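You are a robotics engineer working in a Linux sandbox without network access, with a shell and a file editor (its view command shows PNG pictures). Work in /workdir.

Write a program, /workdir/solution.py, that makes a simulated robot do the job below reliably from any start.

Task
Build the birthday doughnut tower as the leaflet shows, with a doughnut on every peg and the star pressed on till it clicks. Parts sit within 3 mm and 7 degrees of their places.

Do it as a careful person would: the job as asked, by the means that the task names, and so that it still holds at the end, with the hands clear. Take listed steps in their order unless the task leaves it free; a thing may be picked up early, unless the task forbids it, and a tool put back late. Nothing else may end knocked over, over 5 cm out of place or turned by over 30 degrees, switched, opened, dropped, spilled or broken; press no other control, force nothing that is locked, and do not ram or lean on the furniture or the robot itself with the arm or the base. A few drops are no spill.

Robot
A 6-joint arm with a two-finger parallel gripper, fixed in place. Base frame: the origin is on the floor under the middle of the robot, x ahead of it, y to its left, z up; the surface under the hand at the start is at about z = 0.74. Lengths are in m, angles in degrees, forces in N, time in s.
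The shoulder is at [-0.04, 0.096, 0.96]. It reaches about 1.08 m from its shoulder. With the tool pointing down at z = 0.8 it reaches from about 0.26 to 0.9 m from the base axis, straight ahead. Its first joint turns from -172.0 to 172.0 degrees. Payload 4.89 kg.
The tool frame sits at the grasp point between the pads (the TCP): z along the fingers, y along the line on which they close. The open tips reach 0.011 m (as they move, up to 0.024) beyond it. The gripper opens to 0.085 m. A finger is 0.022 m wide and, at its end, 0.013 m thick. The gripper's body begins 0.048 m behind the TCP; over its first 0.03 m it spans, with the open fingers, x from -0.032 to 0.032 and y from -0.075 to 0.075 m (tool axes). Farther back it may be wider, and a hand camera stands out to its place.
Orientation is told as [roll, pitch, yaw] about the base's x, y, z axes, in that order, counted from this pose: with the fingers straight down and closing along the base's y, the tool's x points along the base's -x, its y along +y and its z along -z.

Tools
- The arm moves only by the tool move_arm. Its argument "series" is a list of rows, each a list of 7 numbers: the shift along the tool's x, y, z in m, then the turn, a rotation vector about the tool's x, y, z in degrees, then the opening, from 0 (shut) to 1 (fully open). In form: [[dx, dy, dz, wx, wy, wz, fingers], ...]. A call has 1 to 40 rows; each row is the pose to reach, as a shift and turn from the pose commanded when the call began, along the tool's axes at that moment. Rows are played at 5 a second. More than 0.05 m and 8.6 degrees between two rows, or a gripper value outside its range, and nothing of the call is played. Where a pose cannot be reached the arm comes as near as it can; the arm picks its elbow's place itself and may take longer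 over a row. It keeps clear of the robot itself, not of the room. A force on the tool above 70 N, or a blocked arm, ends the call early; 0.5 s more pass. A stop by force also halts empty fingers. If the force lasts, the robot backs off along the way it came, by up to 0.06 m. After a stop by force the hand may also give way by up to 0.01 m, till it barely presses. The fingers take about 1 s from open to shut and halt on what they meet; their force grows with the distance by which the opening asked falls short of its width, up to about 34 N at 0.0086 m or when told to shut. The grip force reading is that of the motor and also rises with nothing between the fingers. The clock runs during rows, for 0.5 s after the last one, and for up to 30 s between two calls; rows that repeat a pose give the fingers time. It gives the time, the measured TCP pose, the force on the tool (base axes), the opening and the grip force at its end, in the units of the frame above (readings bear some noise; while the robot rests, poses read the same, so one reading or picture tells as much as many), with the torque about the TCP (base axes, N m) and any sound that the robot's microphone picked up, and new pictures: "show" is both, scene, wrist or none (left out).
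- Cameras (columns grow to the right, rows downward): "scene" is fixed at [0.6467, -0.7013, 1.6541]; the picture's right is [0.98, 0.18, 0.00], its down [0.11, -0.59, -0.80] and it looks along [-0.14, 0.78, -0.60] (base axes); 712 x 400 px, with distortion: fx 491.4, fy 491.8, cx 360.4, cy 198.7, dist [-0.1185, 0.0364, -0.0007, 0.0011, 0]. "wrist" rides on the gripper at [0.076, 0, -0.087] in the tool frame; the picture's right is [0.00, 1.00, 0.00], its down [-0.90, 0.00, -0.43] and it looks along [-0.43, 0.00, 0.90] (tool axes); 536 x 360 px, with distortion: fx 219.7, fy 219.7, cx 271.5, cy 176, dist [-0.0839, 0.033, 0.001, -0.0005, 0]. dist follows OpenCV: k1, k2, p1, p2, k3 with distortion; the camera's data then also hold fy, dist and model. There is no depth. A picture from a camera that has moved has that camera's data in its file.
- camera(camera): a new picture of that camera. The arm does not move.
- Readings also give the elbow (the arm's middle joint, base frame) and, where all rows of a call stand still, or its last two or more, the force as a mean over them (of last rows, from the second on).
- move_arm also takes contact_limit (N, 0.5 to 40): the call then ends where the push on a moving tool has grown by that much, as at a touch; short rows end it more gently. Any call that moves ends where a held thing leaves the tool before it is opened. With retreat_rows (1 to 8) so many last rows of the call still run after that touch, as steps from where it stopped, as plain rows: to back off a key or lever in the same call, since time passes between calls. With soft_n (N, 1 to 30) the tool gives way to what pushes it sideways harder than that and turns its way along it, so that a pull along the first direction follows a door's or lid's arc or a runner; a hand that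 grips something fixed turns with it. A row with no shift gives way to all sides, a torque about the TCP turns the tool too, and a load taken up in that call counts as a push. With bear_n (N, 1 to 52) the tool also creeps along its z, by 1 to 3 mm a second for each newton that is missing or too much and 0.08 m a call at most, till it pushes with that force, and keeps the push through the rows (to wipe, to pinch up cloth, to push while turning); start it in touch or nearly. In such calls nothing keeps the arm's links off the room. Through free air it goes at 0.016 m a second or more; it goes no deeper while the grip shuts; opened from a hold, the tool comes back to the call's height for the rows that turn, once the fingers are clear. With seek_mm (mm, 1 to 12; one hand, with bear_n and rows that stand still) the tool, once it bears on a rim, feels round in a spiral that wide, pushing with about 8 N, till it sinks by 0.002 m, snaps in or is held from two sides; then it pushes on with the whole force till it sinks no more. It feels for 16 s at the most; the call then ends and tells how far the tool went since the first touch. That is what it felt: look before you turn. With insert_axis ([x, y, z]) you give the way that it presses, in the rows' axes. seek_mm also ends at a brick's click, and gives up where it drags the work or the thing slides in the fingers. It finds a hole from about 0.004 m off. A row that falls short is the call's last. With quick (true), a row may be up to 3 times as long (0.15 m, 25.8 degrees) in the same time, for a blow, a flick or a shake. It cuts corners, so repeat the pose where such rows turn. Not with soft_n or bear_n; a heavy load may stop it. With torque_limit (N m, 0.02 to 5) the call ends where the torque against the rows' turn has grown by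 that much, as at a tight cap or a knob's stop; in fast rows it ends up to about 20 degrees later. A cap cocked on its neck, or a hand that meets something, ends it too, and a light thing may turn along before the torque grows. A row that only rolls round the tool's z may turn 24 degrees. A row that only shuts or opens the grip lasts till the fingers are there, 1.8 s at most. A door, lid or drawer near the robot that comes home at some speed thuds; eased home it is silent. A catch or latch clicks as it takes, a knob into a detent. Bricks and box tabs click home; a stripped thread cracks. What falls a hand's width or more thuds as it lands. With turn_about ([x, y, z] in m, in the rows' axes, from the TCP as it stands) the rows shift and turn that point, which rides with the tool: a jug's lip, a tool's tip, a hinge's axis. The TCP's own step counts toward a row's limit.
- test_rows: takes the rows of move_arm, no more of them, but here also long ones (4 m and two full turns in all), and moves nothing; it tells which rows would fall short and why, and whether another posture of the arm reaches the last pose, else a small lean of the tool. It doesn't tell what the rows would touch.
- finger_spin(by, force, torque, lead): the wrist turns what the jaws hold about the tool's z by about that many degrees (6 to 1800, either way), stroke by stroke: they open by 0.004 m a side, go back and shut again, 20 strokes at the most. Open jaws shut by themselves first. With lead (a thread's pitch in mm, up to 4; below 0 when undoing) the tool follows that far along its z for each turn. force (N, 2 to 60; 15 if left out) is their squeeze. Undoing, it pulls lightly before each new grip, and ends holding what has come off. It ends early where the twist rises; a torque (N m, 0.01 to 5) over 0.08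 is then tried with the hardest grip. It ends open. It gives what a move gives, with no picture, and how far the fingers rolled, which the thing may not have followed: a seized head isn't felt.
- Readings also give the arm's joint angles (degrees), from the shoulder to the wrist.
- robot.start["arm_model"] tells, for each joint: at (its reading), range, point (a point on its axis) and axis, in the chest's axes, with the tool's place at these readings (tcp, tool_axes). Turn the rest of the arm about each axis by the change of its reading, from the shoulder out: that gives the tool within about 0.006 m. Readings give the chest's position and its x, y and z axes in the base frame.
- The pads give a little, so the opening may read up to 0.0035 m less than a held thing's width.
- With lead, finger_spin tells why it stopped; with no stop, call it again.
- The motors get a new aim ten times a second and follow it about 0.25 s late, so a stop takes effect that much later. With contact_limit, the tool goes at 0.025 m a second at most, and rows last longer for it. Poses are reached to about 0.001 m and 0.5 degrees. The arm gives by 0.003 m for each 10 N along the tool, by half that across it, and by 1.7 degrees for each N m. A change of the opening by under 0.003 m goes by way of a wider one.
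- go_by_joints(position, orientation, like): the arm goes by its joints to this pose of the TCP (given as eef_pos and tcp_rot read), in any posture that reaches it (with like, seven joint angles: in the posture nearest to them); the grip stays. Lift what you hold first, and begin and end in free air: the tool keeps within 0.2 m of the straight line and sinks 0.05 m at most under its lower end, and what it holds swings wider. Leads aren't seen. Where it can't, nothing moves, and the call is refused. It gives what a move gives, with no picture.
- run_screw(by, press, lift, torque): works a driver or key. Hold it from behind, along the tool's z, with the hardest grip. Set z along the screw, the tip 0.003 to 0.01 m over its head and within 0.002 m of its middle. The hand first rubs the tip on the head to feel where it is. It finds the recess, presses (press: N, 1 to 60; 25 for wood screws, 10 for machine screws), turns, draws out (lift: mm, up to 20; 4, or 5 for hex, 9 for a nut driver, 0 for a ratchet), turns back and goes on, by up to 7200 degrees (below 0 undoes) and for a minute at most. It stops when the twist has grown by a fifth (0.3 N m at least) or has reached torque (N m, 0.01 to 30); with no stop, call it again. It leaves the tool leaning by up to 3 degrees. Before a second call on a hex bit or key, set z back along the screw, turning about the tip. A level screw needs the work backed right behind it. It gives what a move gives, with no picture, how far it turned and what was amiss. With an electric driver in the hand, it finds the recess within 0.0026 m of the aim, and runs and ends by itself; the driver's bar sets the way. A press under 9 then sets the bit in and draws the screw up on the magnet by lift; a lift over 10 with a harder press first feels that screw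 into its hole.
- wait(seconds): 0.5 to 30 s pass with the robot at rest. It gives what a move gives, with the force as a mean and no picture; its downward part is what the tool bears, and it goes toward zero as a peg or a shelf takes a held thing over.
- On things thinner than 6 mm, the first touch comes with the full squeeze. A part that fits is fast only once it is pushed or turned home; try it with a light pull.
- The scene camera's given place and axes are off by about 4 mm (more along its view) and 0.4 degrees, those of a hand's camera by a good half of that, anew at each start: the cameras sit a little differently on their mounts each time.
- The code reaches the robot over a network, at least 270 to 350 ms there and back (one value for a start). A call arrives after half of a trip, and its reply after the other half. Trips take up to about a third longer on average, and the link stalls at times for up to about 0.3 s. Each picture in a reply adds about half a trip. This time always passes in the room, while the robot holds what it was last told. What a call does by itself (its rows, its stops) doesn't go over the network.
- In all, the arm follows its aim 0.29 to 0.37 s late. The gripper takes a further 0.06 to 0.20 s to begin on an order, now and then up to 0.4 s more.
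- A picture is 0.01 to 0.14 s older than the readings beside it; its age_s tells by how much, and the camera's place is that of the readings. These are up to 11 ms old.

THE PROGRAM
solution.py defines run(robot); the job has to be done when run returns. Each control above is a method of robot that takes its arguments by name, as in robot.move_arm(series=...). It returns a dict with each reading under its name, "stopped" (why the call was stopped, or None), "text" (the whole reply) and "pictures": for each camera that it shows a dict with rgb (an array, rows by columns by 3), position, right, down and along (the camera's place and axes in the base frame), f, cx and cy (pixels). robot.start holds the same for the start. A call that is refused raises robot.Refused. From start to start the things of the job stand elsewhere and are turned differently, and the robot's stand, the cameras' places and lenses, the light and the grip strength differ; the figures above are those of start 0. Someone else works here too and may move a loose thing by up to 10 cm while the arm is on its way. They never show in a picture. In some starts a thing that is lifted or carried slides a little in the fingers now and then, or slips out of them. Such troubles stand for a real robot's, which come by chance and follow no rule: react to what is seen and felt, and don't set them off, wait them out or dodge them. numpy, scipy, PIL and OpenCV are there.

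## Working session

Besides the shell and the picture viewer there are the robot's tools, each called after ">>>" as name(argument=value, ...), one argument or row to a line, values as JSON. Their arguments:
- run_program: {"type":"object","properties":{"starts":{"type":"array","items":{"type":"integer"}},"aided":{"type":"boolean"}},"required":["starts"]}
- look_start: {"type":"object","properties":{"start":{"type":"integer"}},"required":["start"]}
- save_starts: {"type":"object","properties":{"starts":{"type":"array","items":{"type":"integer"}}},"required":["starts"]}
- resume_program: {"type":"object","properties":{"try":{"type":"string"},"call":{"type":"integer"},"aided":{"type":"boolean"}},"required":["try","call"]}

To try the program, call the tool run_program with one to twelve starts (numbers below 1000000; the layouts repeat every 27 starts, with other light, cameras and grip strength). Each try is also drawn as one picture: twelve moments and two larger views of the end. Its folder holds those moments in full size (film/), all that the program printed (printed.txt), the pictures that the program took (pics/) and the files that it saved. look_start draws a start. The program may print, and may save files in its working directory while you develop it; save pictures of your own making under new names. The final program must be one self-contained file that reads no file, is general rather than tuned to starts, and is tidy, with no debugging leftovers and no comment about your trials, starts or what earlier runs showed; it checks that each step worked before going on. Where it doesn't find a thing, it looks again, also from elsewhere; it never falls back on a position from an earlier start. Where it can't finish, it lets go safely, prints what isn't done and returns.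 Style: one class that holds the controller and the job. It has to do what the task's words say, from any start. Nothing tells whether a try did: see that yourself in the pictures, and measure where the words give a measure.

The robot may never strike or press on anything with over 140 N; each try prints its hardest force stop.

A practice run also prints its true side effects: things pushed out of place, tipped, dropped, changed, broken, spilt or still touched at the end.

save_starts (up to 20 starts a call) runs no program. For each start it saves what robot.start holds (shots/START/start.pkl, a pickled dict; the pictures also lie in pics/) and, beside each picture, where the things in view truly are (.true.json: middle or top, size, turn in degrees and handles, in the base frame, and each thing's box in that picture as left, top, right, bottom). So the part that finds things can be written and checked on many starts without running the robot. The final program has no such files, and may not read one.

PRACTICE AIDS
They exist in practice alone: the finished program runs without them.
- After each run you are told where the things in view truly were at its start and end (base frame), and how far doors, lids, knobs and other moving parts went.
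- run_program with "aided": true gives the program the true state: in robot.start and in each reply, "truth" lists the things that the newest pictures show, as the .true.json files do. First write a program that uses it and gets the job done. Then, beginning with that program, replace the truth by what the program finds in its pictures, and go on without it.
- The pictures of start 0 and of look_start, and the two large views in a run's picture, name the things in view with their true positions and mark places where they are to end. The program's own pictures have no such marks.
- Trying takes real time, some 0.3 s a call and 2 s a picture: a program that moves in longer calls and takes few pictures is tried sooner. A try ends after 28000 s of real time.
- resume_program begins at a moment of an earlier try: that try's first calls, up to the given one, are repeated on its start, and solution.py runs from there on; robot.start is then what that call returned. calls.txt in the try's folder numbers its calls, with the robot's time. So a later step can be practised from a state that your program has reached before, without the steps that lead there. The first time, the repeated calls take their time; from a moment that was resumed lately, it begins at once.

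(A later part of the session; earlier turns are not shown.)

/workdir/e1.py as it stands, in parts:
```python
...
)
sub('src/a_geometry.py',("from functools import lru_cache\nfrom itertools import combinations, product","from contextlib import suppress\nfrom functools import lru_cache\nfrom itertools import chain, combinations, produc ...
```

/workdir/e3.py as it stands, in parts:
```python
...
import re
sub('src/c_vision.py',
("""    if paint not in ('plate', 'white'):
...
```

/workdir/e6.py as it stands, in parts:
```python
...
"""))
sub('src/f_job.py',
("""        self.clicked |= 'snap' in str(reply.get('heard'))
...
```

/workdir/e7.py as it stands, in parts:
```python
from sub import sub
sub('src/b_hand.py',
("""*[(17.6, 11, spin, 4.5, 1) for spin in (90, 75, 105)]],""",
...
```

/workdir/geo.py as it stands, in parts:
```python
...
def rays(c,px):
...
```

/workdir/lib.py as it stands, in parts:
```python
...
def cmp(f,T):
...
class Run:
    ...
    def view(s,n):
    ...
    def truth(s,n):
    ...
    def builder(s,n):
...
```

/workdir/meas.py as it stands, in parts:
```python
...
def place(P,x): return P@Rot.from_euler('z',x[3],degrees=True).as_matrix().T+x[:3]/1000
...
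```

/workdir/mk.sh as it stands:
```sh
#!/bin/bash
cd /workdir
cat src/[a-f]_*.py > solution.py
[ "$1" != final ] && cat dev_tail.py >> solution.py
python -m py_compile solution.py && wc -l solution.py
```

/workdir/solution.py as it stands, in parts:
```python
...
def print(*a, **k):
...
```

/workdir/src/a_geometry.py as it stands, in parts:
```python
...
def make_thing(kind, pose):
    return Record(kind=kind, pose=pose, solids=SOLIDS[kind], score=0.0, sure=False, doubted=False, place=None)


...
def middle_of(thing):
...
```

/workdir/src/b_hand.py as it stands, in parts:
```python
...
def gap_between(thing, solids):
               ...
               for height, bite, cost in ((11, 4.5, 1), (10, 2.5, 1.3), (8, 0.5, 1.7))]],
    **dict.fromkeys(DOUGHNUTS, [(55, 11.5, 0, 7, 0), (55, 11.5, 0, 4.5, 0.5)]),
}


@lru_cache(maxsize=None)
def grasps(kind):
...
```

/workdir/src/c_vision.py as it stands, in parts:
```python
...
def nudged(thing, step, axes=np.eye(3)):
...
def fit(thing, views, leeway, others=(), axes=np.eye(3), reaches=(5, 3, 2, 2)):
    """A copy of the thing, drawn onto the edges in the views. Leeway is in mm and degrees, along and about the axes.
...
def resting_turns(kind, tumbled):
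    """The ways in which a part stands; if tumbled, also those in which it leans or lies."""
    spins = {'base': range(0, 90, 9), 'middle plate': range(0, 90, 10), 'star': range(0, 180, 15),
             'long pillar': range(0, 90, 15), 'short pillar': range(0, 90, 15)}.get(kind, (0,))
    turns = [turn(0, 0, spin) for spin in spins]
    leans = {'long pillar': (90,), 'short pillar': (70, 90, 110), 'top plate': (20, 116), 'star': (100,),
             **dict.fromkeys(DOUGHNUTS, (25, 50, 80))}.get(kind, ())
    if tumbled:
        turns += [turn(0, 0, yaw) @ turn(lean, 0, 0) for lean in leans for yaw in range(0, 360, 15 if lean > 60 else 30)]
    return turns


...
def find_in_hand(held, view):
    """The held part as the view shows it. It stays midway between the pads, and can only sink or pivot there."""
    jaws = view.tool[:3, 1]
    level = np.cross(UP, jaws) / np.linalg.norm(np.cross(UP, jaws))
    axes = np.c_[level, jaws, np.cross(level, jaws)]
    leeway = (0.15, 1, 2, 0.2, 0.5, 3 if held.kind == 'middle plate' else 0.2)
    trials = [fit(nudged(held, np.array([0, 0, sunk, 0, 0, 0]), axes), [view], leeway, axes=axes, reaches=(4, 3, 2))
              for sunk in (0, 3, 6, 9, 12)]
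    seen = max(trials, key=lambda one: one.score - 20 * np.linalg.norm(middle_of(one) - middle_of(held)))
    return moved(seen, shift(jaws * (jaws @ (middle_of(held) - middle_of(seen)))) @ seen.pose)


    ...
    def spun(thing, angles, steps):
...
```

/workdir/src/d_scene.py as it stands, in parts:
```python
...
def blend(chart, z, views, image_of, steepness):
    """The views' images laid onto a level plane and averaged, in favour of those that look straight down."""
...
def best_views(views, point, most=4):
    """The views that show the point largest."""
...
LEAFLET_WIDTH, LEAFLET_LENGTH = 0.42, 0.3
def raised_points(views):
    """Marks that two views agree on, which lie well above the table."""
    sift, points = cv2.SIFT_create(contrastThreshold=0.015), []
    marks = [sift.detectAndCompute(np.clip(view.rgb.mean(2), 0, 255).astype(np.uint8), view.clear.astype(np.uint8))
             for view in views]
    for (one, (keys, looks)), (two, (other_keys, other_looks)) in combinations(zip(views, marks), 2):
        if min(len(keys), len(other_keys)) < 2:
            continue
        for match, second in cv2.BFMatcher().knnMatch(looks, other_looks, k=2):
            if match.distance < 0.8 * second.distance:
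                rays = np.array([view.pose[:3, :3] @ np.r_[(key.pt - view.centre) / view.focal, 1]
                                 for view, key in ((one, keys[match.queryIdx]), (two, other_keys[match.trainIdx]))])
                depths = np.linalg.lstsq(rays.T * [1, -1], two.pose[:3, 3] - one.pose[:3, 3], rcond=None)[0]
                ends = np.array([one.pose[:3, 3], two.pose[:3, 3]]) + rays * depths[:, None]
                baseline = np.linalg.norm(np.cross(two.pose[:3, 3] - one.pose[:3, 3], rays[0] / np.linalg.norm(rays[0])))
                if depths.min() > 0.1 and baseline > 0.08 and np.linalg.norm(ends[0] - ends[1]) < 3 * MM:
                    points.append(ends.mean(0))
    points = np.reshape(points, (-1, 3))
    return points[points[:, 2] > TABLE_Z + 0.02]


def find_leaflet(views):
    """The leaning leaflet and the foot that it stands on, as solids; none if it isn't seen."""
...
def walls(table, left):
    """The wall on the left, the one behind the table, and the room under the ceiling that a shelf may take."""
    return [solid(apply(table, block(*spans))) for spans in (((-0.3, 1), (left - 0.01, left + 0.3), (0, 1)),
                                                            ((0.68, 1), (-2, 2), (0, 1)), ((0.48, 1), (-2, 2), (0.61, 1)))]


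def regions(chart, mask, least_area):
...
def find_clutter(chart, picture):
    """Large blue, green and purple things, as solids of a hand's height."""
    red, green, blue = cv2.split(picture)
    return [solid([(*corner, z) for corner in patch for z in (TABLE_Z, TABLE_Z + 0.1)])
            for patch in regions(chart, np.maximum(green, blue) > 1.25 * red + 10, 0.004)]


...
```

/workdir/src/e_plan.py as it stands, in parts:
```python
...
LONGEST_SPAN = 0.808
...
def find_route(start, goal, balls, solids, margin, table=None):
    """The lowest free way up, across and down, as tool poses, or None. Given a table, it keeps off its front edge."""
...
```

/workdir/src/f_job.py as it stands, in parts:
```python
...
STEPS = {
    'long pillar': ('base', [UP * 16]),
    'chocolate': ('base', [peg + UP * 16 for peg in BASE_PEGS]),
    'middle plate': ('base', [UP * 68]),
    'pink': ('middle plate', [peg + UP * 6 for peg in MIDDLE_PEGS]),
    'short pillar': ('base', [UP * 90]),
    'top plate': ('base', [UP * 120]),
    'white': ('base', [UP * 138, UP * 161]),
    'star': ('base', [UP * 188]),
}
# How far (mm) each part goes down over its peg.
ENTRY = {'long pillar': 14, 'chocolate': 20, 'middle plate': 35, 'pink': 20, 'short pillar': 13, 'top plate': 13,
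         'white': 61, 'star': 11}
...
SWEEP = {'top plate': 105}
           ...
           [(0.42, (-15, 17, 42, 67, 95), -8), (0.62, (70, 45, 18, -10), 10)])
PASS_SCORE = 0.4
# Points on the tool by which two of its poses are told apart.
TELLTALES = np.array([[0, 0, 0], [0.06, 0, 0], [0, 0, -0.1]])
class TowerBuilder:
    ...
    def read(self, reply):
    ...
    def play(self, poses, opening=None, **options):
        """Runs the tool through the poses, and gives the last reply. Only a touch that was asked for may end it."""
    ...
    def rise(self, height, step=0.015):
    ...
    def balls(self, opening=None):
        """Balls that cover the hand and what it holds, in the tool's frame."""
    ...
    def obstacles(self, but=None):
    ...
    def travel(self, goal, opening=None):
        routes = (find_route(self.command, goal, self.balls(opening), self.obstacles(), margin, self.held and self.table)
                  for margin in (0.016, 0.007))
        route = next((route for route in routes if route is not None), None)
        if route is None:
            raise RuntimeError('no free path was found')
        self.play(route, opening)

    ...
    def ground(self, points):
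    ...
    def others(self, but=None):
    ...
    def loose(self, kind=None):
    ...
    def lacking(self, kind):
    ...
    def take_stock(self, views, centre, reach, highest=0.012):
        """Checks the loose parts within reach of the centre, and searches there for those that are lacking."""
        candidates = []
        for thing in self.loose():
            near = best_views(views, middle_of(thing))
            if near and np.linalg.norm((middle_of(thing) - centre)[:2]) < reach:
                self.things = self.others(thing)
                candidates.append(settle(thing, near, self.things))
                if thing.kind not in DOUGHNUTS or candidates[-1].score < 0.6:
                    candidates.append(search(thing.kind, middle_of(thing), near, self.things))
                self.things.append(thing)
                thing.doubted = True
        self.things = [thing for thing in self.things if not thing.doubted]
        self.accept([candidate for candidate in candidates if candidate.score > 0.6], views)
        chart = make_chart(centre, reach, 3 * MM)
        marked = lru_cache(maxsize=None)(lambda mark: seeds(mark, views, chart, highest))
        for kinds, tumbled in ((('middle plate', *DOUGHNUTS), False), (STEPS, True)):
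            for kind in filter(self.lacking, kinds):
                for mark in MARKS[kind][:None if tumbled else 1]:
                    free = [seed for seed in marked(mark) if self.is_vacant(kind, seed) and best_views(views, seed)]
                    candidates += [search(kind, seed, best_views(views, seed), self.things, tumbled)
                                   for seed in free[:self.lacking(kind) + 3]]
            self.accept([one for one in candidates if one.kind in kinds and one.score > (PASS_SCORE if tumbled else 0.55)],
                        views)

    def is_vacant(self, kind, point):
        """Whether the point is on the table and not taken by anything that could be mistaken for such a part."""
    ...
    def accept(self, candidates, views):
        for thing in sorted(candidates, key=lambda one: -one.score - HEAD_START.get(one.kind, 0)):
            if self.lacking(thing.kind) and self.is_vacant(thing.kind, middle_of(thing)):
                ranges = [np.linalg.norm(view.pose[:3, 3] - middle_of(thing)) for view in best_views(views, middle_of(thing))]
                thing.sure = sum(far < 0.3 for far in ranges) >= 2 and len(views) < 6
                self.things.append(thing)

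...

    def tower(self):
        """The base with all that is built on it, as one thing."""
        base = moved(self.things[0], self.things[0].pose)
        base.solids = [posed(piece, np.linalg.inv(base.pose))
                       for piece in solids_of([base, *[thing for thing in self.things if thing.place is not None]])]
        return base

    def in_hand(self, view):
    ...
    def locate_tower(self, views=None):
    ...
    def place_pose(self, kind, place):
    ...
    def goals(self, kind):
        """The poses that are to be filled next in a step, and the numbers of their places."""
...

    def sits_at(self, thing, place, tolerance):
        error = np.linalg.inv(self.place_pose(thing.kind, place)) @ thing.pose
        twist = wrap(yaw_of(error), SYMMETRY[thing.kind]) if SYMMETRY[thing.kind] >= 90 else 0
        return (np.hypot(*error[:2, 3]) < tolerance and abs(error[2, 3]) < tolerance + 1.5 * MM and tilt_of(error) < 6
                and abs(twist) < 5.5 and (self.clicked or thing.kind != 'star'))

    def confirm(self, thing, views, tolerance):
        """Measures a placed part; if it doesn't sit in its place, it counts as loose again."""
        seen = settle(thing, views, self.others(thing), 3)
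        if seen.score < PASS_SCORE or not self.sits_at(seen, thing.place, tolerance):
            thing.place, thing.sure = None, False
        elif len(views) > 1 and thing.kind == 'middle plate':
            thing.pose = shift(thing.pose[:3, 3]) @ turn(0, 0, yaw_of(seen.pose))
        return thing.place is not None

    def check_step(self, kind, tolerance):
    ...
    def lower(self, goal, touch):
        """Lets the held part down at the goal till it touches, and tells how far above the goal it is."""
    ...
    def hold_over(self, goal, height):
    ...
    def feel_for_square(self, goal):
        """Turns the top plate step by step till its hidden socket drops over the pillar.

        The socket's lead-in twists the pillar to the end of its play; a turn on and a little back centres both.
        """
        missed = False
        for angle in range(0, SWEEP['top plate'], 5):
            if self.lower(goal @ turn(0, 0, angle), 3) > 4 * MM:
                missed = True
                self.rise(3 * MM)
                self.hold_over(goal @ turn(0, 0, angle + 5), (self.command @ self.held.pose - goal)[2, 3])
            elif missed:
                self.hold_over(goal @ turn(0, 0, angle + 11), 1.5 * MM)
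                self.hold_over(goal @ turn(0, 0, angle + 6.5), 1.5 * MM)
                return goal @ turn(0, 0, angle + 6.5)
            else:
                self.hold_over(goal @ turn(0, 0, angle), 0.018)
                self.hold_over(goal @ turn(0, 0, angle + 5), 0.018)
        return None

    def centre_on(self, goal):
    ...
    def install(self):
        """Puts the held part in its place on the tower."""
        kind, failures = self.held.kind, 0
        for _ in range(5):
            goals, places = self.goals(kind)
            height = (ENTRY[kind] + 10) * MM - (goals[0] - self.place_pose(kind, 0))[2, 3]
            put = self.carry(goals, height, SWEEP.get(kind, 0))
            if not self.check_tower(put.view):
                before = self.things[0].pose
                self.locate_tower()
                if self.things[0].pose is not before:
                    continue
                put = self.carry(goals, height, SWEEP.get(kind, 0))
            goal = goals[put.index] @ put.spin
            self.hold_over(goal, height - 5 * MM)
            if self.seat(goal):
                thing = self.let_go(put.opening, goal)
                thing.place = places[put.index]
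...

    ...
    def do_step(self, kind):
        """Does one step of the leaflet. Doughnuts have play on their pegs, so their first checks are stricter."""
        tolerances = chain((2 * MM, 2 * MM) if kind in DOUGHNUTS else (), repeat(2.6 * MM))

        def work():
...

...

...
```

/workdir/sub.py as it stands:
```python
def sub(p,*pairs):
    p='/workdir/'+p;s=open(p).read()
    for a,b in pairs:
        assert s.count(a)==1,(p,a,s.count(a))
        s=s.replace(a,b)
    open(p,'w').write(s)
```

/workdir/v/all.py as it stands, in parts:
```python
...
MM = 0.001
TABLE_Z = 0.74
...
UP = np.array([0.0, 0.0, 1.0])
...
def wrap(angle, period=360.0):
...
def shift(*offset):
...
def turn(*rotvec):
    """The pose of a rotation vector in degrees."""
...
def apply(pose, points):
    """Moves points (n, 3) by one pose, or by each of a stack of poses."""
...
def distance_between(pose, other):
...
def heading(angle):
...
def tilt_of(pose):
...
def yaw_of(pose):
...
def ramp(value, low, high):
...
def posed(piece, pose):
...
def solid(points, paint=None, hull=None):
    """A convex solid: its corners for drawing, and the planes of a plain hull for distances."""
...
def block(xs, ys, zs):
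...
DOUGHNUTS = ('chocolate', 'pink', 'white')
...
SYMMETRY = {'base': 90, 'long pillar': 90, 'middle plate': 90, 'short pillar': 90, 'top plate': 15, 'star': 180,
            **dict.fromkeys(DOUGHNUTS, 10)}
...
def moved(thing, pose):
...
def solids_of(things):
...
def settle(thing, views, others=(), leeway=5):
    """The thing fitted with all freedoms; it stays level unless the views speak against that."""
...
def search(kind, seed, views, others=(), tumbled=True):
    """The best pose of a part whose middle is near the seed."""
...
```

```bash
cd /workdir && for d in runs/014_start* runs/013_start*; do echo -n "$d: "; awk '/plan top plate/{f=1} /plan white/{f=0} f&&/lower/{printf "%s%s ", $5=="3"?"":$5"N:", $7}' $d/dev.txt; echo; done; grep -E "sits.*(top plate|white|star|middle)" runs/014_start17/dev.txt
```

```text
runs/014_start10: -0.0 9.5 9.8 10.2 10.7 10.7 11.0 11.0 11.1 11.2 11.1 10.9 10.7 10.3 9.8 -0.0 -0.1 15N:-0.2 
runs/014_start14: 9.4 -0.4 -0.4 15N:-0.6 
runs/014_start15: 24.1 23.9 24.0 24.1 24.0 26.1 29.1 31.3 33.2 34.2 34.2 34.7 35.0 35.1 35.2 35.3 35.5 35.2 35.4 35.2 34.9 6.0 6.0 5.4 -3.8 -3.5 15N:-3.5 
runs/014_start16: 10.2 10.2 10.1 9.9 9.7 9.5 8.9 8.4 -1.0 -1.0 15N:-1.0 
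runs/014_start17: 9.9 9.5 9.4 8.9 8.0 -1.1 -1.1 15N:-1.2 
runs/014_start19: 9.0 -0.3 -0.4 15N:-0.5 
runs/014_start22: -0.2 9.4 9.5 10.2 10.3 10.8 11.0 11.0 11.1 11.0 10.8 10.8 10.3 10.1 9.6 9.1 -0.2 -0.1 15N:-0.2 
runs/014_start23: 9.5 -0.1 -0.3 15N:-0.4 
runs/014_start28: 9.4 9.0 -0.7 -0.7 15N:-0.8 
runs/014_start3: 10.4 10.3 10.1 9.8 9.5 9.0 -0.7 -0.8 15N:-0.9 
runs/014_start6: 11.0 10.7 10.4 10.1 9.7 0.4 0.2 15N:-0.1 
runs/014_start9: 8.6 -0.4 -0.6 15N:-0.7 
runs/013_start1: 9.8 9.3 8.9 -0.6 -0.6 15N:-0.7 
runs/013_start11: 10.0 10.5 10.5 10.7 10.9 11.0 10.8 10.8 10.8 10.5 10.2 10.0 9.3 -0.3 -0.2 15N:-0.3 
runs/013_start12: -0.3 -0.7 8.5 9.3 9.5 9.9 9.9 12.8 12.9 13.0 13.0 12.6 12.8 12.5 12.3 12.0 11.6 1.8 1.9 15N:1.9 
runs/013_start18: 10.7 10.3 10.3 9.8 9.1 -0.5 -0.5 15N:-0.6 9.5 9.8 10.1 9.8 9.9 9.8 9.7 9.6 9.3 9.0 8.5 7.6 -1.3 -1.3 15N:-1.3 
runs/013_start2: 11.3 11.4 11.5 11.3 11.1 10.9 10.7 10.4 9.9 0.3 0.2 15N:0.1 
runs/013_start20: 10.0 10.2 10.2 10.0 9.7 9.1 8.4 -0.8 -0.9 15N:-1.0 
runs/013_start21: 8.9 8.3 -0.9 -1.0 15N:-1.1 
runs/013_start24: 11.1 10.8 10.8 10.8 10.2 9.8 9.0 0.0 0.1 15N:0.0 
runs/013_start4: 10.1 10.4 10.4 10.7 10.6 11.0 10.6 10.5 10.2 10.1 9.6 9.0 -0.3 -0.4 15N:-0.4 
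runs/013_start5: 9.7 9.4 9.1 8.4 -0.7 -0.7 15N:-0.8 
runs/013_start7: -0.5 -0.3 9.1 9.4 9.8 10.2 10.5 10.6 10.7 11.0 10.8 10.6 10.6 10.2 9.9 9.3 8.8 -0.5 -0.1 15N:-0.2 
runs/013_start8: -0.3 -0.2 -0.3 8.9 9.6 9.9 10.2 10.5 10.7 10.7 10.9 10.8 10.7 10.7 10.4 10.1 9.6 8.9 -0.5 -0.3 15N:-0.4 
238   695   82   sits True middle plate 0 [ 1.  -0.7 -0.2] tilt 0 yaw -0.1 score 0.94 ERR [-0.1  0.3  0. ] tilt 0/0 yaw -0.2
244   716   83   sits True middle plate 0 [ 0.9 -0.5  0.2] tilt 0 yaw -0.3 score 0.95 ERR [-0.2  0.   0.4] tilt 0/0 yaw -0.4
405  1127   96   sits True top plate 0 [ 0.3 -0.9 -0.4] tilt 0 yaw 14.9 score 0.93 ERR [-0.5  0.9  0.3] tilt 0/0
411  1149   96   sits True top plate 0 [ 0.2 -1.  -0.1] tilt 0 yaw 15.9 score 0.94 ERR [-0.3  0.9  0.7] tilt 0/0
428  1191   97   sits True white 0 [1.4 0.4 1.2] tilt 0 yaw -20.0 score 0.76 
449  1253  104   sits True white 1 [0.8 0.4 1.3] tilt 0 yaw -19.8 score 0.84 
455  1273  105   sits True white 0 [1.5 0.7 1.2] tilt 0 yaw -18.0 score 0.71 
455  1273  105   sits True white 1 [0.9 0.7 1.2] tilt 0 yaw -20.7 score 0.76 
472  1316  106   sits True star 0 [-0.1  0.5 -0.4] tilt 0 yaw 0.3 score 0.49 
478  1335  107   sits True star 0 [-0.1  0.2 -0.1] tilt 0 yaw -0.5 score 0.64 
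```

```bash
cd /workdir && cp -r src v/src_before_edits && cat > e8.py <<'EOF'
from sub import sub
sub('src/a_geometry.py', ("sure=False, doubted=False, place=None", "sure=False, place=None"))
sub('src/c_vision.py',
("""    leeway = (0.15, 1, 2, 0.2, 0.5, 3 if held.kind == 'middle plate' else 0.2)
    trials = [fit(nudged(held, np.array([0, 0, sunk, 0, 0, 0]), axes), [view], leeway, axes=axes, reaches=(4, 3, 2))
              for sunk in (0, 3, 6, 9, 12)]
    seen = max(trials, key=lambda one: one.score - 20 * np.linalg.norm(middle_of(one) - middle_of(held)))
""",
"""    leeway = (0.15, 1, 2, 0.2, 0.5, 3 if held.kind == 'middle plate' else 0.2)
    trials = [fit(nudged(held, np.array([0, 0, sunk, 0, 0, 0]), axes), [view], leeway, axes=axes, reaches=(4, 3, 2))
              for sunk in range(0, max(LONG_SLIDE.get(held.kind, 0), 12) + 1, 3)]
    seen = max(trials, key=lambda one: one.score - min(20 * np.linalg.norm(middle_of(one) - middle_of(held)), 0.15))
"""))
EOF
grep -n "def find_in_hand" src/*.py; grep -n "def find_clutter" src/*.py
```

```text
src/c_vision.py:255:def find_in_hand(held, view):
src/d_scene.py:216:def find_clutter(chart, picture):
```

```bash
cd /workdir && cat >> e8.py <<'EOF'
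sub('src/b_hand.py',
("""    **dict.fromkeys(DOUGHNUTS, [(55, 11.5, 0, 7, 0), (55, 11.5, 0, 4.5, 0.5)]),
}
""",
"""    **dict.fromkeys(DOUGHNUTS, [(55, 11.5, 0, 7, 0), (55, 11.5, 0, 4.5, 0.5)]),
}
# Parts that can slide a long way (mm) between the pads and still be held.
LONG_SLIDE = {'top plate': 33, 'star': 27}
"""))
sub('src/d_scene.py',
("""    \"\"\"Large blue, green and purple things, as solids of a hand's height.\"\"\"
    red, green, blue = cv2.split(picture)
    return [solid([(*corner, z) for corner in patch for z in (TABLE_Z, TABLE_Z + 0.1)])
""",
"""    \"\"\"Large blue, green and purple things, as mounds of a hand's height.\"\"\"
    red, green, blue = cv2.split(picture)
    return [solid([(*(corner + inward * (patch.mean(0) - corner)), TABLE_Z + z)
                   for corner in patch for inward, z in ((0, 0), (0, 0.06), (0.35, 0.1))])
"""))
sub('src/f_job.py',
("""    'white': ('base', [UP * 138, UP * 161]),
    'star': ('base', [UP * 188]),
""",
"""    'white': ('top plate', [UP * 18, UP * 41]),
    'star': ('top plate', [UP * 68]),
"""),
("""                  for margin in (0.016, 0.007))
""",
"""                  for margin in ((0.03, 0.016, 0.007) if self.held else (0.016, 0.007)))
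"""),
("""        candidates = []
        for thing in self.loose():
            near = best_views(views, middle_of(thing))
            if near and np.linalg.norm((middle_of(thing) - centre)[:2]) < reach:
                self.things = self.others(thing)
                candidates.append(settle(thing, near, self.things))
                if thing.kind not in DOUGHNUTS or candidates[-1].score < 0.6:
                    candidates.append(search(thing.kind, middle_of(thing), near, self.things))
                self.things.append(thing)
                thing.doubted = True
        self.things = [thing for thing in self.things if not thing.doubted]
""",
"""        candidates, checked = [], set()
        for thing in self.loose():
            near = best_views(views, middle_of(thing))
            if near and np.linalg.norm((middle_of(thing) - centre)[:2]) < reach:
                checked.add(id(thing))
                candidates.append(settle(thing, near, self.others(thing)))
                if thing.kind not in DOUGHNUTS or candidates[-1].score < 0.6:
                    candidates.append(search(thing.kind, middle_of(thing), near, self.others(thing)))
        self.things = [thing for thing in self.things if id(thing) not in checked]
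"""),
("""    def sits_at(self, thing, place, tolerance):
        error = np.linalg.inv(self.place_pose(thing.kind, place)) @ thing.pose
        twist = wrap(yaw_of(error), SYMMETRY[thing.kind]) if SYMMETRY[thing.kind] >= 90 else 0
        return (np.hypot(*error[:2, 3]) < tolerance and abs(error[2, 3]) < tolerance + 1.5 * MM and tilt_of(error) < 6
                and abs(twist) < 5.5 and (self.clicked or thing.kind != 'star'))

    def confirm(self, thing, views, tolerance):
        \"\"\"Measures a placed part; if it doesn't sit in its place, it counts as loose again.\"\"\"
        seen = settle(thing, views, self.others(thing), 3)
        if seen.score < PASS_SCORE or not self.sits_at(seen, thing.place, tolerance):
            thing.place, thing.sure = None, False
        elif len(views) > 1 and thing.kind == 'middle plate':
            thing.pose = shift(thing.pose[:3, 3]) @ turn(0, 0, yaw_of(seen.pose))
        return thing.place is not None
""",
"""    def misfit(self, thing, place):
        \"\"\"The part's offset from a place, its tilt, and its twist unless it is round.\"\"\"
        error, symmetry = np.linalg.inv(self.place_pose(thing.kind, place)) @ thing.pose, SYMMETRY[thing.kind]
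        return error[:3, 3], tilt_of(error), wrap(yaw_of(error), symmetry) if symmetry >= 90 else 0

    def sits_at(self, thing, place, tolerance):
        \"\"\"Whether the part is in a place. Only doughnuts have the play on their pegs to be held to less than FIT.\"\"\"
        offset, tilt, twist = self.misfit(thing, place)
        tolerance = tolerance if thing.kind in DOUGHNUTS else max(tolerance, FIT)
        return (np.hypot(*offset[:2]) < tolerance and abs(offset[2]) < tolerance + 1.5 * MM and tilt < 6
                and abs(twist) < 5.5 and (self.clicked or thing.kind != 'star'))

    def confirm(self, thing, views, tolerance):
        \"\"\"Measures a placed part; if it doesn't sit in its place, it counts as loose again.

        A plate carries the places of later parts, so it keeps its twist and half of its offset as measured.
        \"\"\"
        seen = settle(thing, views, self.others(thing), 3)
        if seen.score < PASS_SCORE or not self.sits_at(seen, thing.place, tolerance):
            thing.place, thing.sure = None, False
        elif len(views) > 1 and thing.kind.endswith('plate'):
            offset, _, twist = self.misfit(seen, thing.place)
            thing.pose = self.place_pose(thing.kind, thing.place) @ shift(*offset[:2] / 2, 0) @ turn(0, 0, twist)
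        return thing.place is not None
"""),
("""PASS_SCORE = 0.4
""",
"""# The least share of a thing's outline that the pictures must bear out.
PASS_SCORE = 0.4
# How far from its place a part may be measured and pass.
FIT = 2.6 * MM
"""),
("""        missed = False
        for angle in range(0, SWEEP['top plate'], 5):
            if self.lower(goal @ turn(0, 0, angle), 3) > 4 * MM:
                missed = True
                self.rise(3 * MM)
                self.hold_over(goal @ turn(0, 0, angle + 5), (self.command @ self.held.pose - goal)[2, 3])
            elif missed:
                self.hold_over(goal @ turn(0, 0, angle + 11), 1.5 * MM)
                self.hold_over(goal @ turn(0, 0, angle + 6.5), 1.5 * MM)
                return goal @ turn(0, 0, angle + 6.5)
            else:
                self.hold_over(goal @ turn(0, 0, angle), 0.018)
                self.hold_over(goal @ turn(0, 0, angle + 5), 0.018)
        return None
""",
"""        before = -np.inf
        for angle in range(0, SWEEP['top plate'], 5):
            height = self.lower(goal @ turn(0, 0, angle), 3)
            if height < before - 6 * MM:
                self.held.pose = np.linalg.inv(self.tool) @ shift(0, 0, -height) @ self.tool @ self.held.pose
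                for more in (11, 6.5):
                    self.hold_over(goal @ turn(0, 0, angle + more), 2 * MM)
                return goal @ turn(0, 0, angle + 6.5)
            before = height
            for more in (0, 5):
                self.hold_over(goal @ turn(0, 0, angle + more), height + (ENTRY['top plate'] + 3) * MM)
        return None
"""),
("""            height = (ENTRY[kind] + 10) * MM - (goals[0] - self.place_pose(kind, 0))[2, 3]
""",
"""            height = (ENTRY[kind] + LONG_SLIDE.get(kind, 0) + 10) * MM - (goals[0] - self.place_pose(kind, 0))[2, 3]
"""),
("""        \"\"\"Does one step of the leaflet. Doughnuts have play on their pegs, so their first checks are stricter.\"\"\"
        tolerances = chain((2 * MM, 2 * MM) if kind in DOUGHNUTS else (), repeat(2.6 * MM))
""",
"""        \"\"\"Does one step of the leaflet. Its first checks are stricter, to leave a margin where that can be had.\"\"\"
        tolerances = chain((2 * MM, 2 * MM), repeat(FIT))
"""))
EOF
python e8.py && ./mk.sh && grep -n "doubted" src/*.py; sed -n '/def lower/,/def let_go/p' src/f_job.py
```

```text
1671 solution.py
    def lower(self, goal, touch):
        """Lets the held part down at the goal till it touches, and tells how far above the goal it is."""
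        self.slide(shift(0, 0, -4 * MM) @ goal @ np.linalg.inv(self.held.pose), 3 * MM, touch)
        return (self.tool @ self.held.pose - goal)[2, 3]

    def hold_over(self, goal, height):
        self.slide(shift(0, 0, height) @ goal @ np.linalg.inv(self.held.pose), 5 * MM)

    def let_go(self, opening, pose):
```

```bash
cd /workdir && python - <<'EOF'
from sub import sub
sub('src/f_job.py',("Whether the part is in a place. Only doughnuts have the play on their pegs to be held to less than FIT.","Whether the part is in a place. A tolerance under FIT is only asked of doughnuts, which can be centred."))
EOF
awk 'length>120{print FILENAME":"FNR":"length": "$0}' src/*.py; python -m pyflakes --version 2>&1 | head -1; ./mk.sh final; python - <<'EOF'
import ast,re
s=open('/workdir/solution.py').read(); t=ast.parse(s)
names=set()
for n in ast.walk(t):
    if isinstance(n,ast.FunctionDef): names.add(n.name)
for n in t.body:
    if isinstance(n,ast.Assign):
        for x in ast.walk(n.targets[0]):
            if isinstance(x,ast.Name): names.add(x.id)
    if isinstance(n,(ast.Import,ast.ImportFrom)):
        for a in n.names: names.add(a.asname or a.name)
print([n for n in names if len(re.findall(r'\b'+n+r'\b',s))<2])
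EOF
./mk.sh
```

```text
src/b_hand.py:79:125:     'long pillar': [(24, 38, 0, 14, 0), (24, 38, 0, 7, 0.4), (24, 38, 0, 1, 0.9), (12, 70, 0, 12, 0.6), (24, 18, 0, 7, 0.8)],
src/c_vision.py:155:123:         step = np.linalg.solve(columns.T * weight @ columns + np.diag(spring), columns.T * weight @ miss - spring * so_far)
src/c_vision.py:206:121:         turns += [turn(0, 0, yaw) @ turn(lean, 0, 0) for lean in leans for yaw in range(0, 360, 15 if lean > 60 else 30)]
src/c_vision.py:275:121:     trials = [fit(trial, views, (5, 5, 0, 0, 0, 3)) for trial in spun(rough, range(-90, 90, 3), np.arange(-6, 7, 3))[:6]]
src/d_scene.py:62:128:               'chocolate': ['dough', *DOUGHNUTS], 'pink': ['dough', 'red', *DOUGHNUTS], 'white': ['dough', 'plate', *DOUGHNUTS]}
src/d_scene.py:139:121:                 baseline = np.linalg.norm(np.cross(two.pose[:3, 3] - one.pose[:3, 3], rays[0] / np.linalg.norm(rays[0])))
src/d_scene.py:168:122:     return [solid([side + along * way + depth * thickness for side in sides for along in (0, length) for depth in (0, 1)])
src/d_scene.py:205:123:                                                             ((0.68, 1), (-2, 2), (0, 1)), ((0.48, 1), (-2, 2), (0.61, 1)))]
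src/e_plan.py:36:124:     slack = np.min([(LONGEST_SPAN - span[:, 0]) / 0.04, (span[:, 0] - 0.24) / 0.05, (radius - 0.29) / 0.05, off_pole / 0.03,
src/e_plan.py:133:124:             strain = np.where((slack > 0) & (np.ptp(arms.roll.reshape(4, -1), axis=0) < 45), 1.5 * (1 - slack) ** 2, np.inf)
src/f_job.py:107:121:         routes = (find_route(self.command, goal, self.balls(opening), self.obstacles(), margin, self.held and self.table)
src/f_job.py:210:123:             self.accept([one for one in candidates if one.kind in kinds and one.score > (PASS_SCORE if tumbled else 0.55)],
src/f_job.py:221:126:                 ranges = [np.linalg.norm(view.pose[:3, 3] - middle_of(thing)) for view in best_views(views, middle_of(thing))]
src/f_job.py:274:121:         if distance_between(seen.pose, tower.pose) > 1.2 * MM or abs(wrap(yaw_of(seen.pose) - yaw_of(tower.pose))) > 0.8:
src/f_job.py:332:122:                 costs += ramp(-np.linalg.norm(apply(tools, TELLTALES) - apply(tried, TELLTALES), axis=2).max(1), -0.05, 0)
src/f_job.py:356:122:         heights = self.ground(spots[:, None] + [heading(a) * size * s for a in range(0, 360, 20) for s in (0.3, 0.65, 1)])
src/f_job.py:570:124:         neighbours = [thing for thing in self.loose() if thing.kind != kind and gap_between(thing, solids_of(loose)) < 0.04]
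python3.13: No module named pyflakes
1589 solution.py
['__init__']
1671 solution.py
```

```bash
cd /workdir && cat > e9.py <<'EOF'
from sub import sub
sub('src/b_hand.py',
("""    'long pillar': [(24, 38, 0, 14, 0), (24, 38, 0, 7, 0.4), (24, 38, 0, 1, 0.9), (12, 70, 0, 12, 0.6), (24, 18, 0, 7, 0.8)],
""","""    'long pillar': [(24, 38, 0, 14, 0), (24, 38, 0, 7, 0.4), (24, 38, 0, 1, 0.9), (12, 70, 0, 12, 0.6),
                    (24, 18, 0, 7, 0.8)],
"""))
sub('src/c_vision.py',
("""        step = np.linalg.solve(columns.T * weight @ columns + np.diag(spring), columns.T * weight @ miss - spring * so_far)
""","""        weighted = columns.T * weight
        step = np.linalg.solve(weighted @ columns + np.diag(spring), weighted @ miss - spring * so_far)
"""),
("""        turns += [turn(0, 0, yaw) @ turn(lean, 0, 0) for lean in leans for yaw in range(0, 360, 15 if lean > 60 else 30)]
""","""        turns += [turn(0, 0, yaw) @ turn(lean, 0, 0)
                  for lean in leans for yaw in range(0, 360, 15 if lean > 60 else 30)]
"""),
("""    trials = [fit(trial, views, (5, 5, 0, 0, 0, 3)) for trial in spun(rough, range(-90, 90, 3), np.arange(-6, 7, 3))[:6]]
""","""    closer = spun(rough, range(-90, 90, 3), np.arange(-6, 7, 3))[:6]
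    trials = [fit(trial, views, (5, 5, 0, 0, 0, 3)) for trial in closer]
"""),
("""    spins = {'base': range(0, 90, 9), 'middle plate': range(0, 90, 10), 'star': range(0, 180, 15),
             'long pillar': range(0, 90, 15), 'short pillar': range(0, 90, 15)}.get(kind, (0,))
    turns = [turn(0, 0, spin) for spin in spins]
""","""    yaws = {'base': range(0, 90, 9), 'middle plate': range(0, 90, 10), 'star': range(0, 180, 15),
            'long pillar': range(0, 90, 15), 'short pillar': range(0, 90, 15)}.get(kind, (0,))
    turns = [turn(0, 0, yaw) for yaw in yaws]
"""))
sub('src/d_scene.py',
("""              'chocolate': ['dough', *DOUGHNUTS], 'pink': ['dough', 'red', *DOUGHNUTS], 'white': ['dough', 'plate', *DOUGHNUTS]}
""","""              'chocolate': ['dough', *DOUGHNUTS], 'pink': ['dough', 'red', *DOUGHNUTS],
              'white': ['dough', 'plate', *DOUGHNUTS]}
"""),
("""                depths = np.linalg.lstsq(rays.T * [1, -1], two.pose[:3, 3] - one.pose[:3, 3], rcond=None)[0]
                ends = np.array([one.pose[:3, 3], two.pose[:3, 3]]) + rays * depths[:, None]
                baseline = np.linalg.norm(np.cross(two.pose[:3, 3] - one.pose[:3, 3], rays[0] / np.linalg.norm(rays[0])))
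""","""                eyes = np.array([one.pose[:3, 3], two.pose[:3, 3]])
                depths = np.linalg.lstsq(rays.T * [1, -1], eyes[1] - eyes[0], rcond=None)[0]
                ends = eyes + rays * depths[:, None]
                baseline = np.linalg.norm(np.cross(eyes[1] - eyes[0], rays[0] / np.linalg.norm(rays[0])))
"""),
("""    return [solid([side + along * way + depth * thickness for side in sides for along in (0, length) for depth in (0, 1)])
            for way, length, thickness in ((slope, LEAFLET_LENGTH + 0.012, -8 * MM * normal),
                                           (np.cross(UP, across), 0.2, 5 * MM * UP))]
""","""    sheets = ((slope * (LEAFLET_LENGTH + 0.012), -8 * MM * normal), (np.cross(UP, across) * 0.2, 5 * MM * UP))
    return [solid([side + along + depth for side in sides for along in (0, length) for depth in (0, thickness)])
            for length, thickness in sheets]
"""),
("""    return [solid(apply(table, block(*spans))) for spans in (((-0.3, 1), (left - 0.01, left + 0.3), (0, 1)),
                                                            ((0.68, 1), (-2, 2), (0, 1)), ((0.48, 1), (-2, 2), (0.61, 1)))]
""","""    return [solid(apply(table, block(*spans))) for spans in (((-0.3, 1), (left - 0.01, left + 0.3), (0, 1)),
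                                                             ((0.68, 1), (-2, 2), (0, 1)),
                                                             ((0.48, 1), (-2, 2), (0.61, 1)))]
"""))
sub('src/e_plan.py',
("""    slack = np.min([(LONGEST_SPAN - span[:, 0]) / 0.04, (span[:, 0] - 0.24) / 0.05, (radius - 0.29) / 0.05, off_pole / 0.03,
                    (166 - abs(roll)) / 25, (150 - abs(wrap(bend + 13))) / 25, (spread - 0.45) / 0.2], 0).clip(max=1)
""","""    slack = np.min([(LONGEST_SPAN - span[:, 0]) / 0.04, (span[:, 0] - 0.24) / 0.05, (radius - 0.29) / 0.05,
                    off_pole / 0.03, (166 - abs(roll)) / 25, (150 - abs(wrap(bend + 13))) / 25,
                    (spread - 0.45) / 0.2], 0).clip(max=1)
"""),
("""            strain = np.where((slack > 0) & (np.ptp(arms.roll.reshape(4, -1), axis=0) < 45), 1.5 * (1 - slack) ** 2, np.inf)
""","""            smooth = np.ptp(arms.roll.reshape(4, -1), axis=0) < 45
            strain = np.where((slack > 0) & smooth, 1.5 * (1 - slack) ** 2, np.inf)
"""))
sub('src/f_job.py',
("""        routes = (find_route(self.command, goal, self.balls(opening), self.obstacles(), margin, self.held and self.table)
                  for margin in ((0.03, 0.016, 0.007) if self.held else (0.016, 0.007)))
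        route = next((route for route in routes if route is not None), None)
        if route is None:
            raise RuntimeError('no free path was found')
        self.play(route, opening)
""","""        \"\"\"Goes to the goal by a free path. A held part may slide, so it is given more room where there is some.\"\"\"
        for margin in (0.03, 0.016, 0.007) if self.held else (0.016, 0.007):
            route = find_route(self.command, goal, self.balls(opening), self.obstacles(), margin,
                               self.table if self.held else None)
            if route is not None:
                return self.play(route, opening)
        raise RuntimeError('no free path was found')
"""),
("""        for kinds, tumbled in ((('middle plate', *DOUGHNUTS), False), (STEPS, True)):
""","""        for kinds, tumbled, least in ((('middle plate', *DOUGHNUTS), False, 0.55), (STEPS, True, PASS_SCORE)):
"""),
("""            self.accept([one for one in candidates if one.kind in kinds and one.score > (PASS_SCORE if tumbled else 0.55)],
                        views)
""","""            self.accept([one for one in candidates if one.kind in kinds and one.score > least], views)
"""),
("""            if self.lacking(thing.kind) and self.is_vacant(thing.kind, middle_of(thing)):
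                ranges = [np.linalg.norm(view.pose[:3, 3] - middle_of(thing)) for view in best_views(views, middle_of(thing))]
""","""            middle = middle_of(thing)
            if self.lacking(thing.kind) and self.is_vacant(thing.kind, middle):
                ranges = [np.linalg.norm(view.pose[:3, 3] - middle) for view in best_views(views, middle)]
"""),
("""        if distance_between(seen.pose, tower.pose) > 1.2 * MM or abs(wrap(yaw_of(seen.pose) - yaw_of(tower.pose))) > 0.8:
            for thing in [self.things[0], *[thing for thing in self.things if thing.place is not None]]:
                thing.pose = seen.pose @ np.linalg.inv(tower.pose) @ thing.pose
""","""        change = seen.pose @ np.linalg.inv(tower.pose)
        if distance_between(seen.pose, tower.pose) > 1.2 * MM or abs(yaw_of(change)) > 0.8:
            for thing in self.built():
                thing.pose = change @ thing.pose
"""),
("""    def tower(self):
        \"\"\"The base with all that is built on it, as one thing.\"\"\"
        base = moved(self.things[0], self.things[0].pose)
        base.solids = [posed(piece, np.linalg.inv(base.pose))
                       for piece in solids_of([base, *[thing for thing in self.things if thing.place is not None]])]
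        return base
""","""    def built(self):
        return [self.things[0], *[thing for thing in self.things if thing.place is not None]]

    def tower(self):
        \"\"\"The base with all that is built on it, as one thing.\"\"\"
        base = moved(self.things[0], self.things[0].pose)
        base.solids = [posed(piece, np.linalg.inv(base.pose)) for piece in solids_of(self.built())]
        return base
"""),
("""                costs += ramp(-np.linalg.norm(apply(tools, TELLTALES) - apply(tried, TELLTALES), axis=2).max(1), -0.05, 0)
""","""                apart = np.linalg.norm(apply(tools, TELLTALES) - apply(tried, TELLTALES), axis=2).max(1)
                costs += ramp(-apart, -0.05, 0)
"""),
("""        heights = self.ground(spots[:, None] + [heading(a) * size * s for a in range(0, 360, 20) for s in (0.3, 0.65, 1)])
""","""        patch = [heading(angle) * size * share for angle in range(0, 360, 20) for share in (0.3, 0.65, 1)]
        heights = self.ground(spots[:, None] + patch)
"""),
("""        neighbours = [thing for thing in self.loose() if thing.kind != kind and gap_between(thing, solids_of(loose)) < 0.04]
""","""        neighbours = [thing for thing in self.loose()
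                      if thing.kind != kind and gap_between(thing, solids_of(loose)) < 0.04]
"""))
EOF
python e9.py && ./mk.sh && awk 'length>120{print FILENAME":"FNR":"length": "$0}' src/*.py; cat > t32.py <<'EOF'
from lib import *
# offline smoke test of edited functions on recorded data
r=Run('014_start15')
ns=sorted(r.snaps)
print(len(ns))
views=[r.view(n) for n in ns[:12]]
t0=time.time(); L=find_leaflet(views); print(len(L),[ (np.abs(a.points.mean(0)-b.points.mean(0)).max()*1000) for a,b in zip(L,r.state['room'])],time.time()-t0)
b=r.builder(ns[12])
pic=blend(b.chart,TABLE_Z+6*MM,views,lambda v:v.rgb,8)
C=find_clutter(b.chart,pic); print(len(C),[(c.low,c.high) for c in C])
b.things=b.things[:1]; b.take_stock(views,b.chart.centre,b.chart.reach); print({k:b.lacking(k) for k in STEPS})
b.take_stock(views,b.chart.centre,b.chart.reach); print({k:b.lacking(k) for k in STEPS})
for n in ns:
    sn=r.snaps[n]
    if sn['held'] and sn['held'].kind in('top plate','star'):
        b=r.builder(n); v=r.view(n); h=b.in_hand(v)[0]; s=find_in_hand(h,v); print(n,h.kind,(middle_of(s)-middle_of(h))*1000,s.score,cmp(s,r.truth(n)))
b=r.builder(ns[-1]); vs=[r.view(n) for n in ns[-3:]]
b.locate_tower(vs)
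for t in b.things[1:]:
    if t.kind in('top plate','star','white','middle plate'):
        print(t.kind,b.misfit(t,t.place))
EOF
OMP_NUM_THREADS=1 python t32.py
```

```text
1687 solution.py
147
2 [np.float64(0.4646301345341275), np.float64(0.4646822614647883)] 1.8907926082611084
2 [(array([1.06, 0.04, 0.74]), array([1.13, 0.23, 0.84])), (array([ 0.8 , -0.3 ,  0.74]), array([1.13, 0.09, 0.84]))]
{'long pillar': 0, 'chocolate': 0, 'middle plate': 0, 'pink': 0, 'short pillar': 0, 'top plate': 0, 'white': 0, 'star': 0}
{'long pillar': 0, 'chocolate': 0, 'middle plate': 0, 'pink': 0, 'short pillar': 0, 'top plate': 0, 'white': 0, 'star': 0}
358 top plate [ -0.09   0.01 -25.2 ] 0.976395128928509 (array([ 0.87,  0.1 , -0.84]), np.float64(0.3101519780281967), 0, np.float64(15.900510045822443))
360 top plate [ -0.05  -0.03 -27.16] 0.9659438853354091 (array([ 1.31, -0.1 , -2.8 ]), np.float64(0.3546706646702959), 0, np.float64(14.998778166454755))
427 top plate [ -0.    -0.05 -25.8 ] 0.97364930179043 (array([-0.53,  0.66, -1.35]), np.float64(0.1617138544760833), 1, np.float64(40.09978868252114))
429 top plate [ -0.03   0.03 -24.63] 0.9331712169380043 (array([ 0.87, -0.33, -0.47]), np.float64(0.32349823246929243), 1, np.float64(39.999984045648105))
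431 top plate [  0.04  -0.06 -16.32] 0.7095711025480916 (array([-1.66,  5.53,  7.5 ]), np.float64(15.284940647113784), 15, np.float64(39.01307382819937))
433 top plate [  0.03   0.15 -26.98] 0.8087835432373758 (array([ 1.35,  0.23, -3.82]), np.float64(0.30996735971246675), 1, np.float64(41.00263208326898))
508 star [ 0.04 -0.01 -0.17] 0.6807185652710143 None
510 star [-0.    0.   -0.02] 0.4588688250747422 None
middle plate (array([-0.,  0.,  0.]), np.float64(0.0), np.float64(0.05837466473505515))
top plate (array([-0.,  0.,  0.]), np.float64(8.537736462515939e-07), 0)
white (array([0., 0., 0.]), np.float64(8.537736462515939e-07), 0)
white (array([0., 0., 0.]), np.float64(8.537736462515939e-07), 0)
star (array([0., 0., 0.]), np.float64(0.0), np.float64(-15.0))
```

```bash
cd /workdir && python - <<'EOF'
from sub import sub
sub('src/f_job.py',("elif len(views) > 1 and thing.kind.endswith('plate'):","elif thing.kind.endswith('plate'):"))
EOF
./mk.sh
```

```text
1687 solution.py
```

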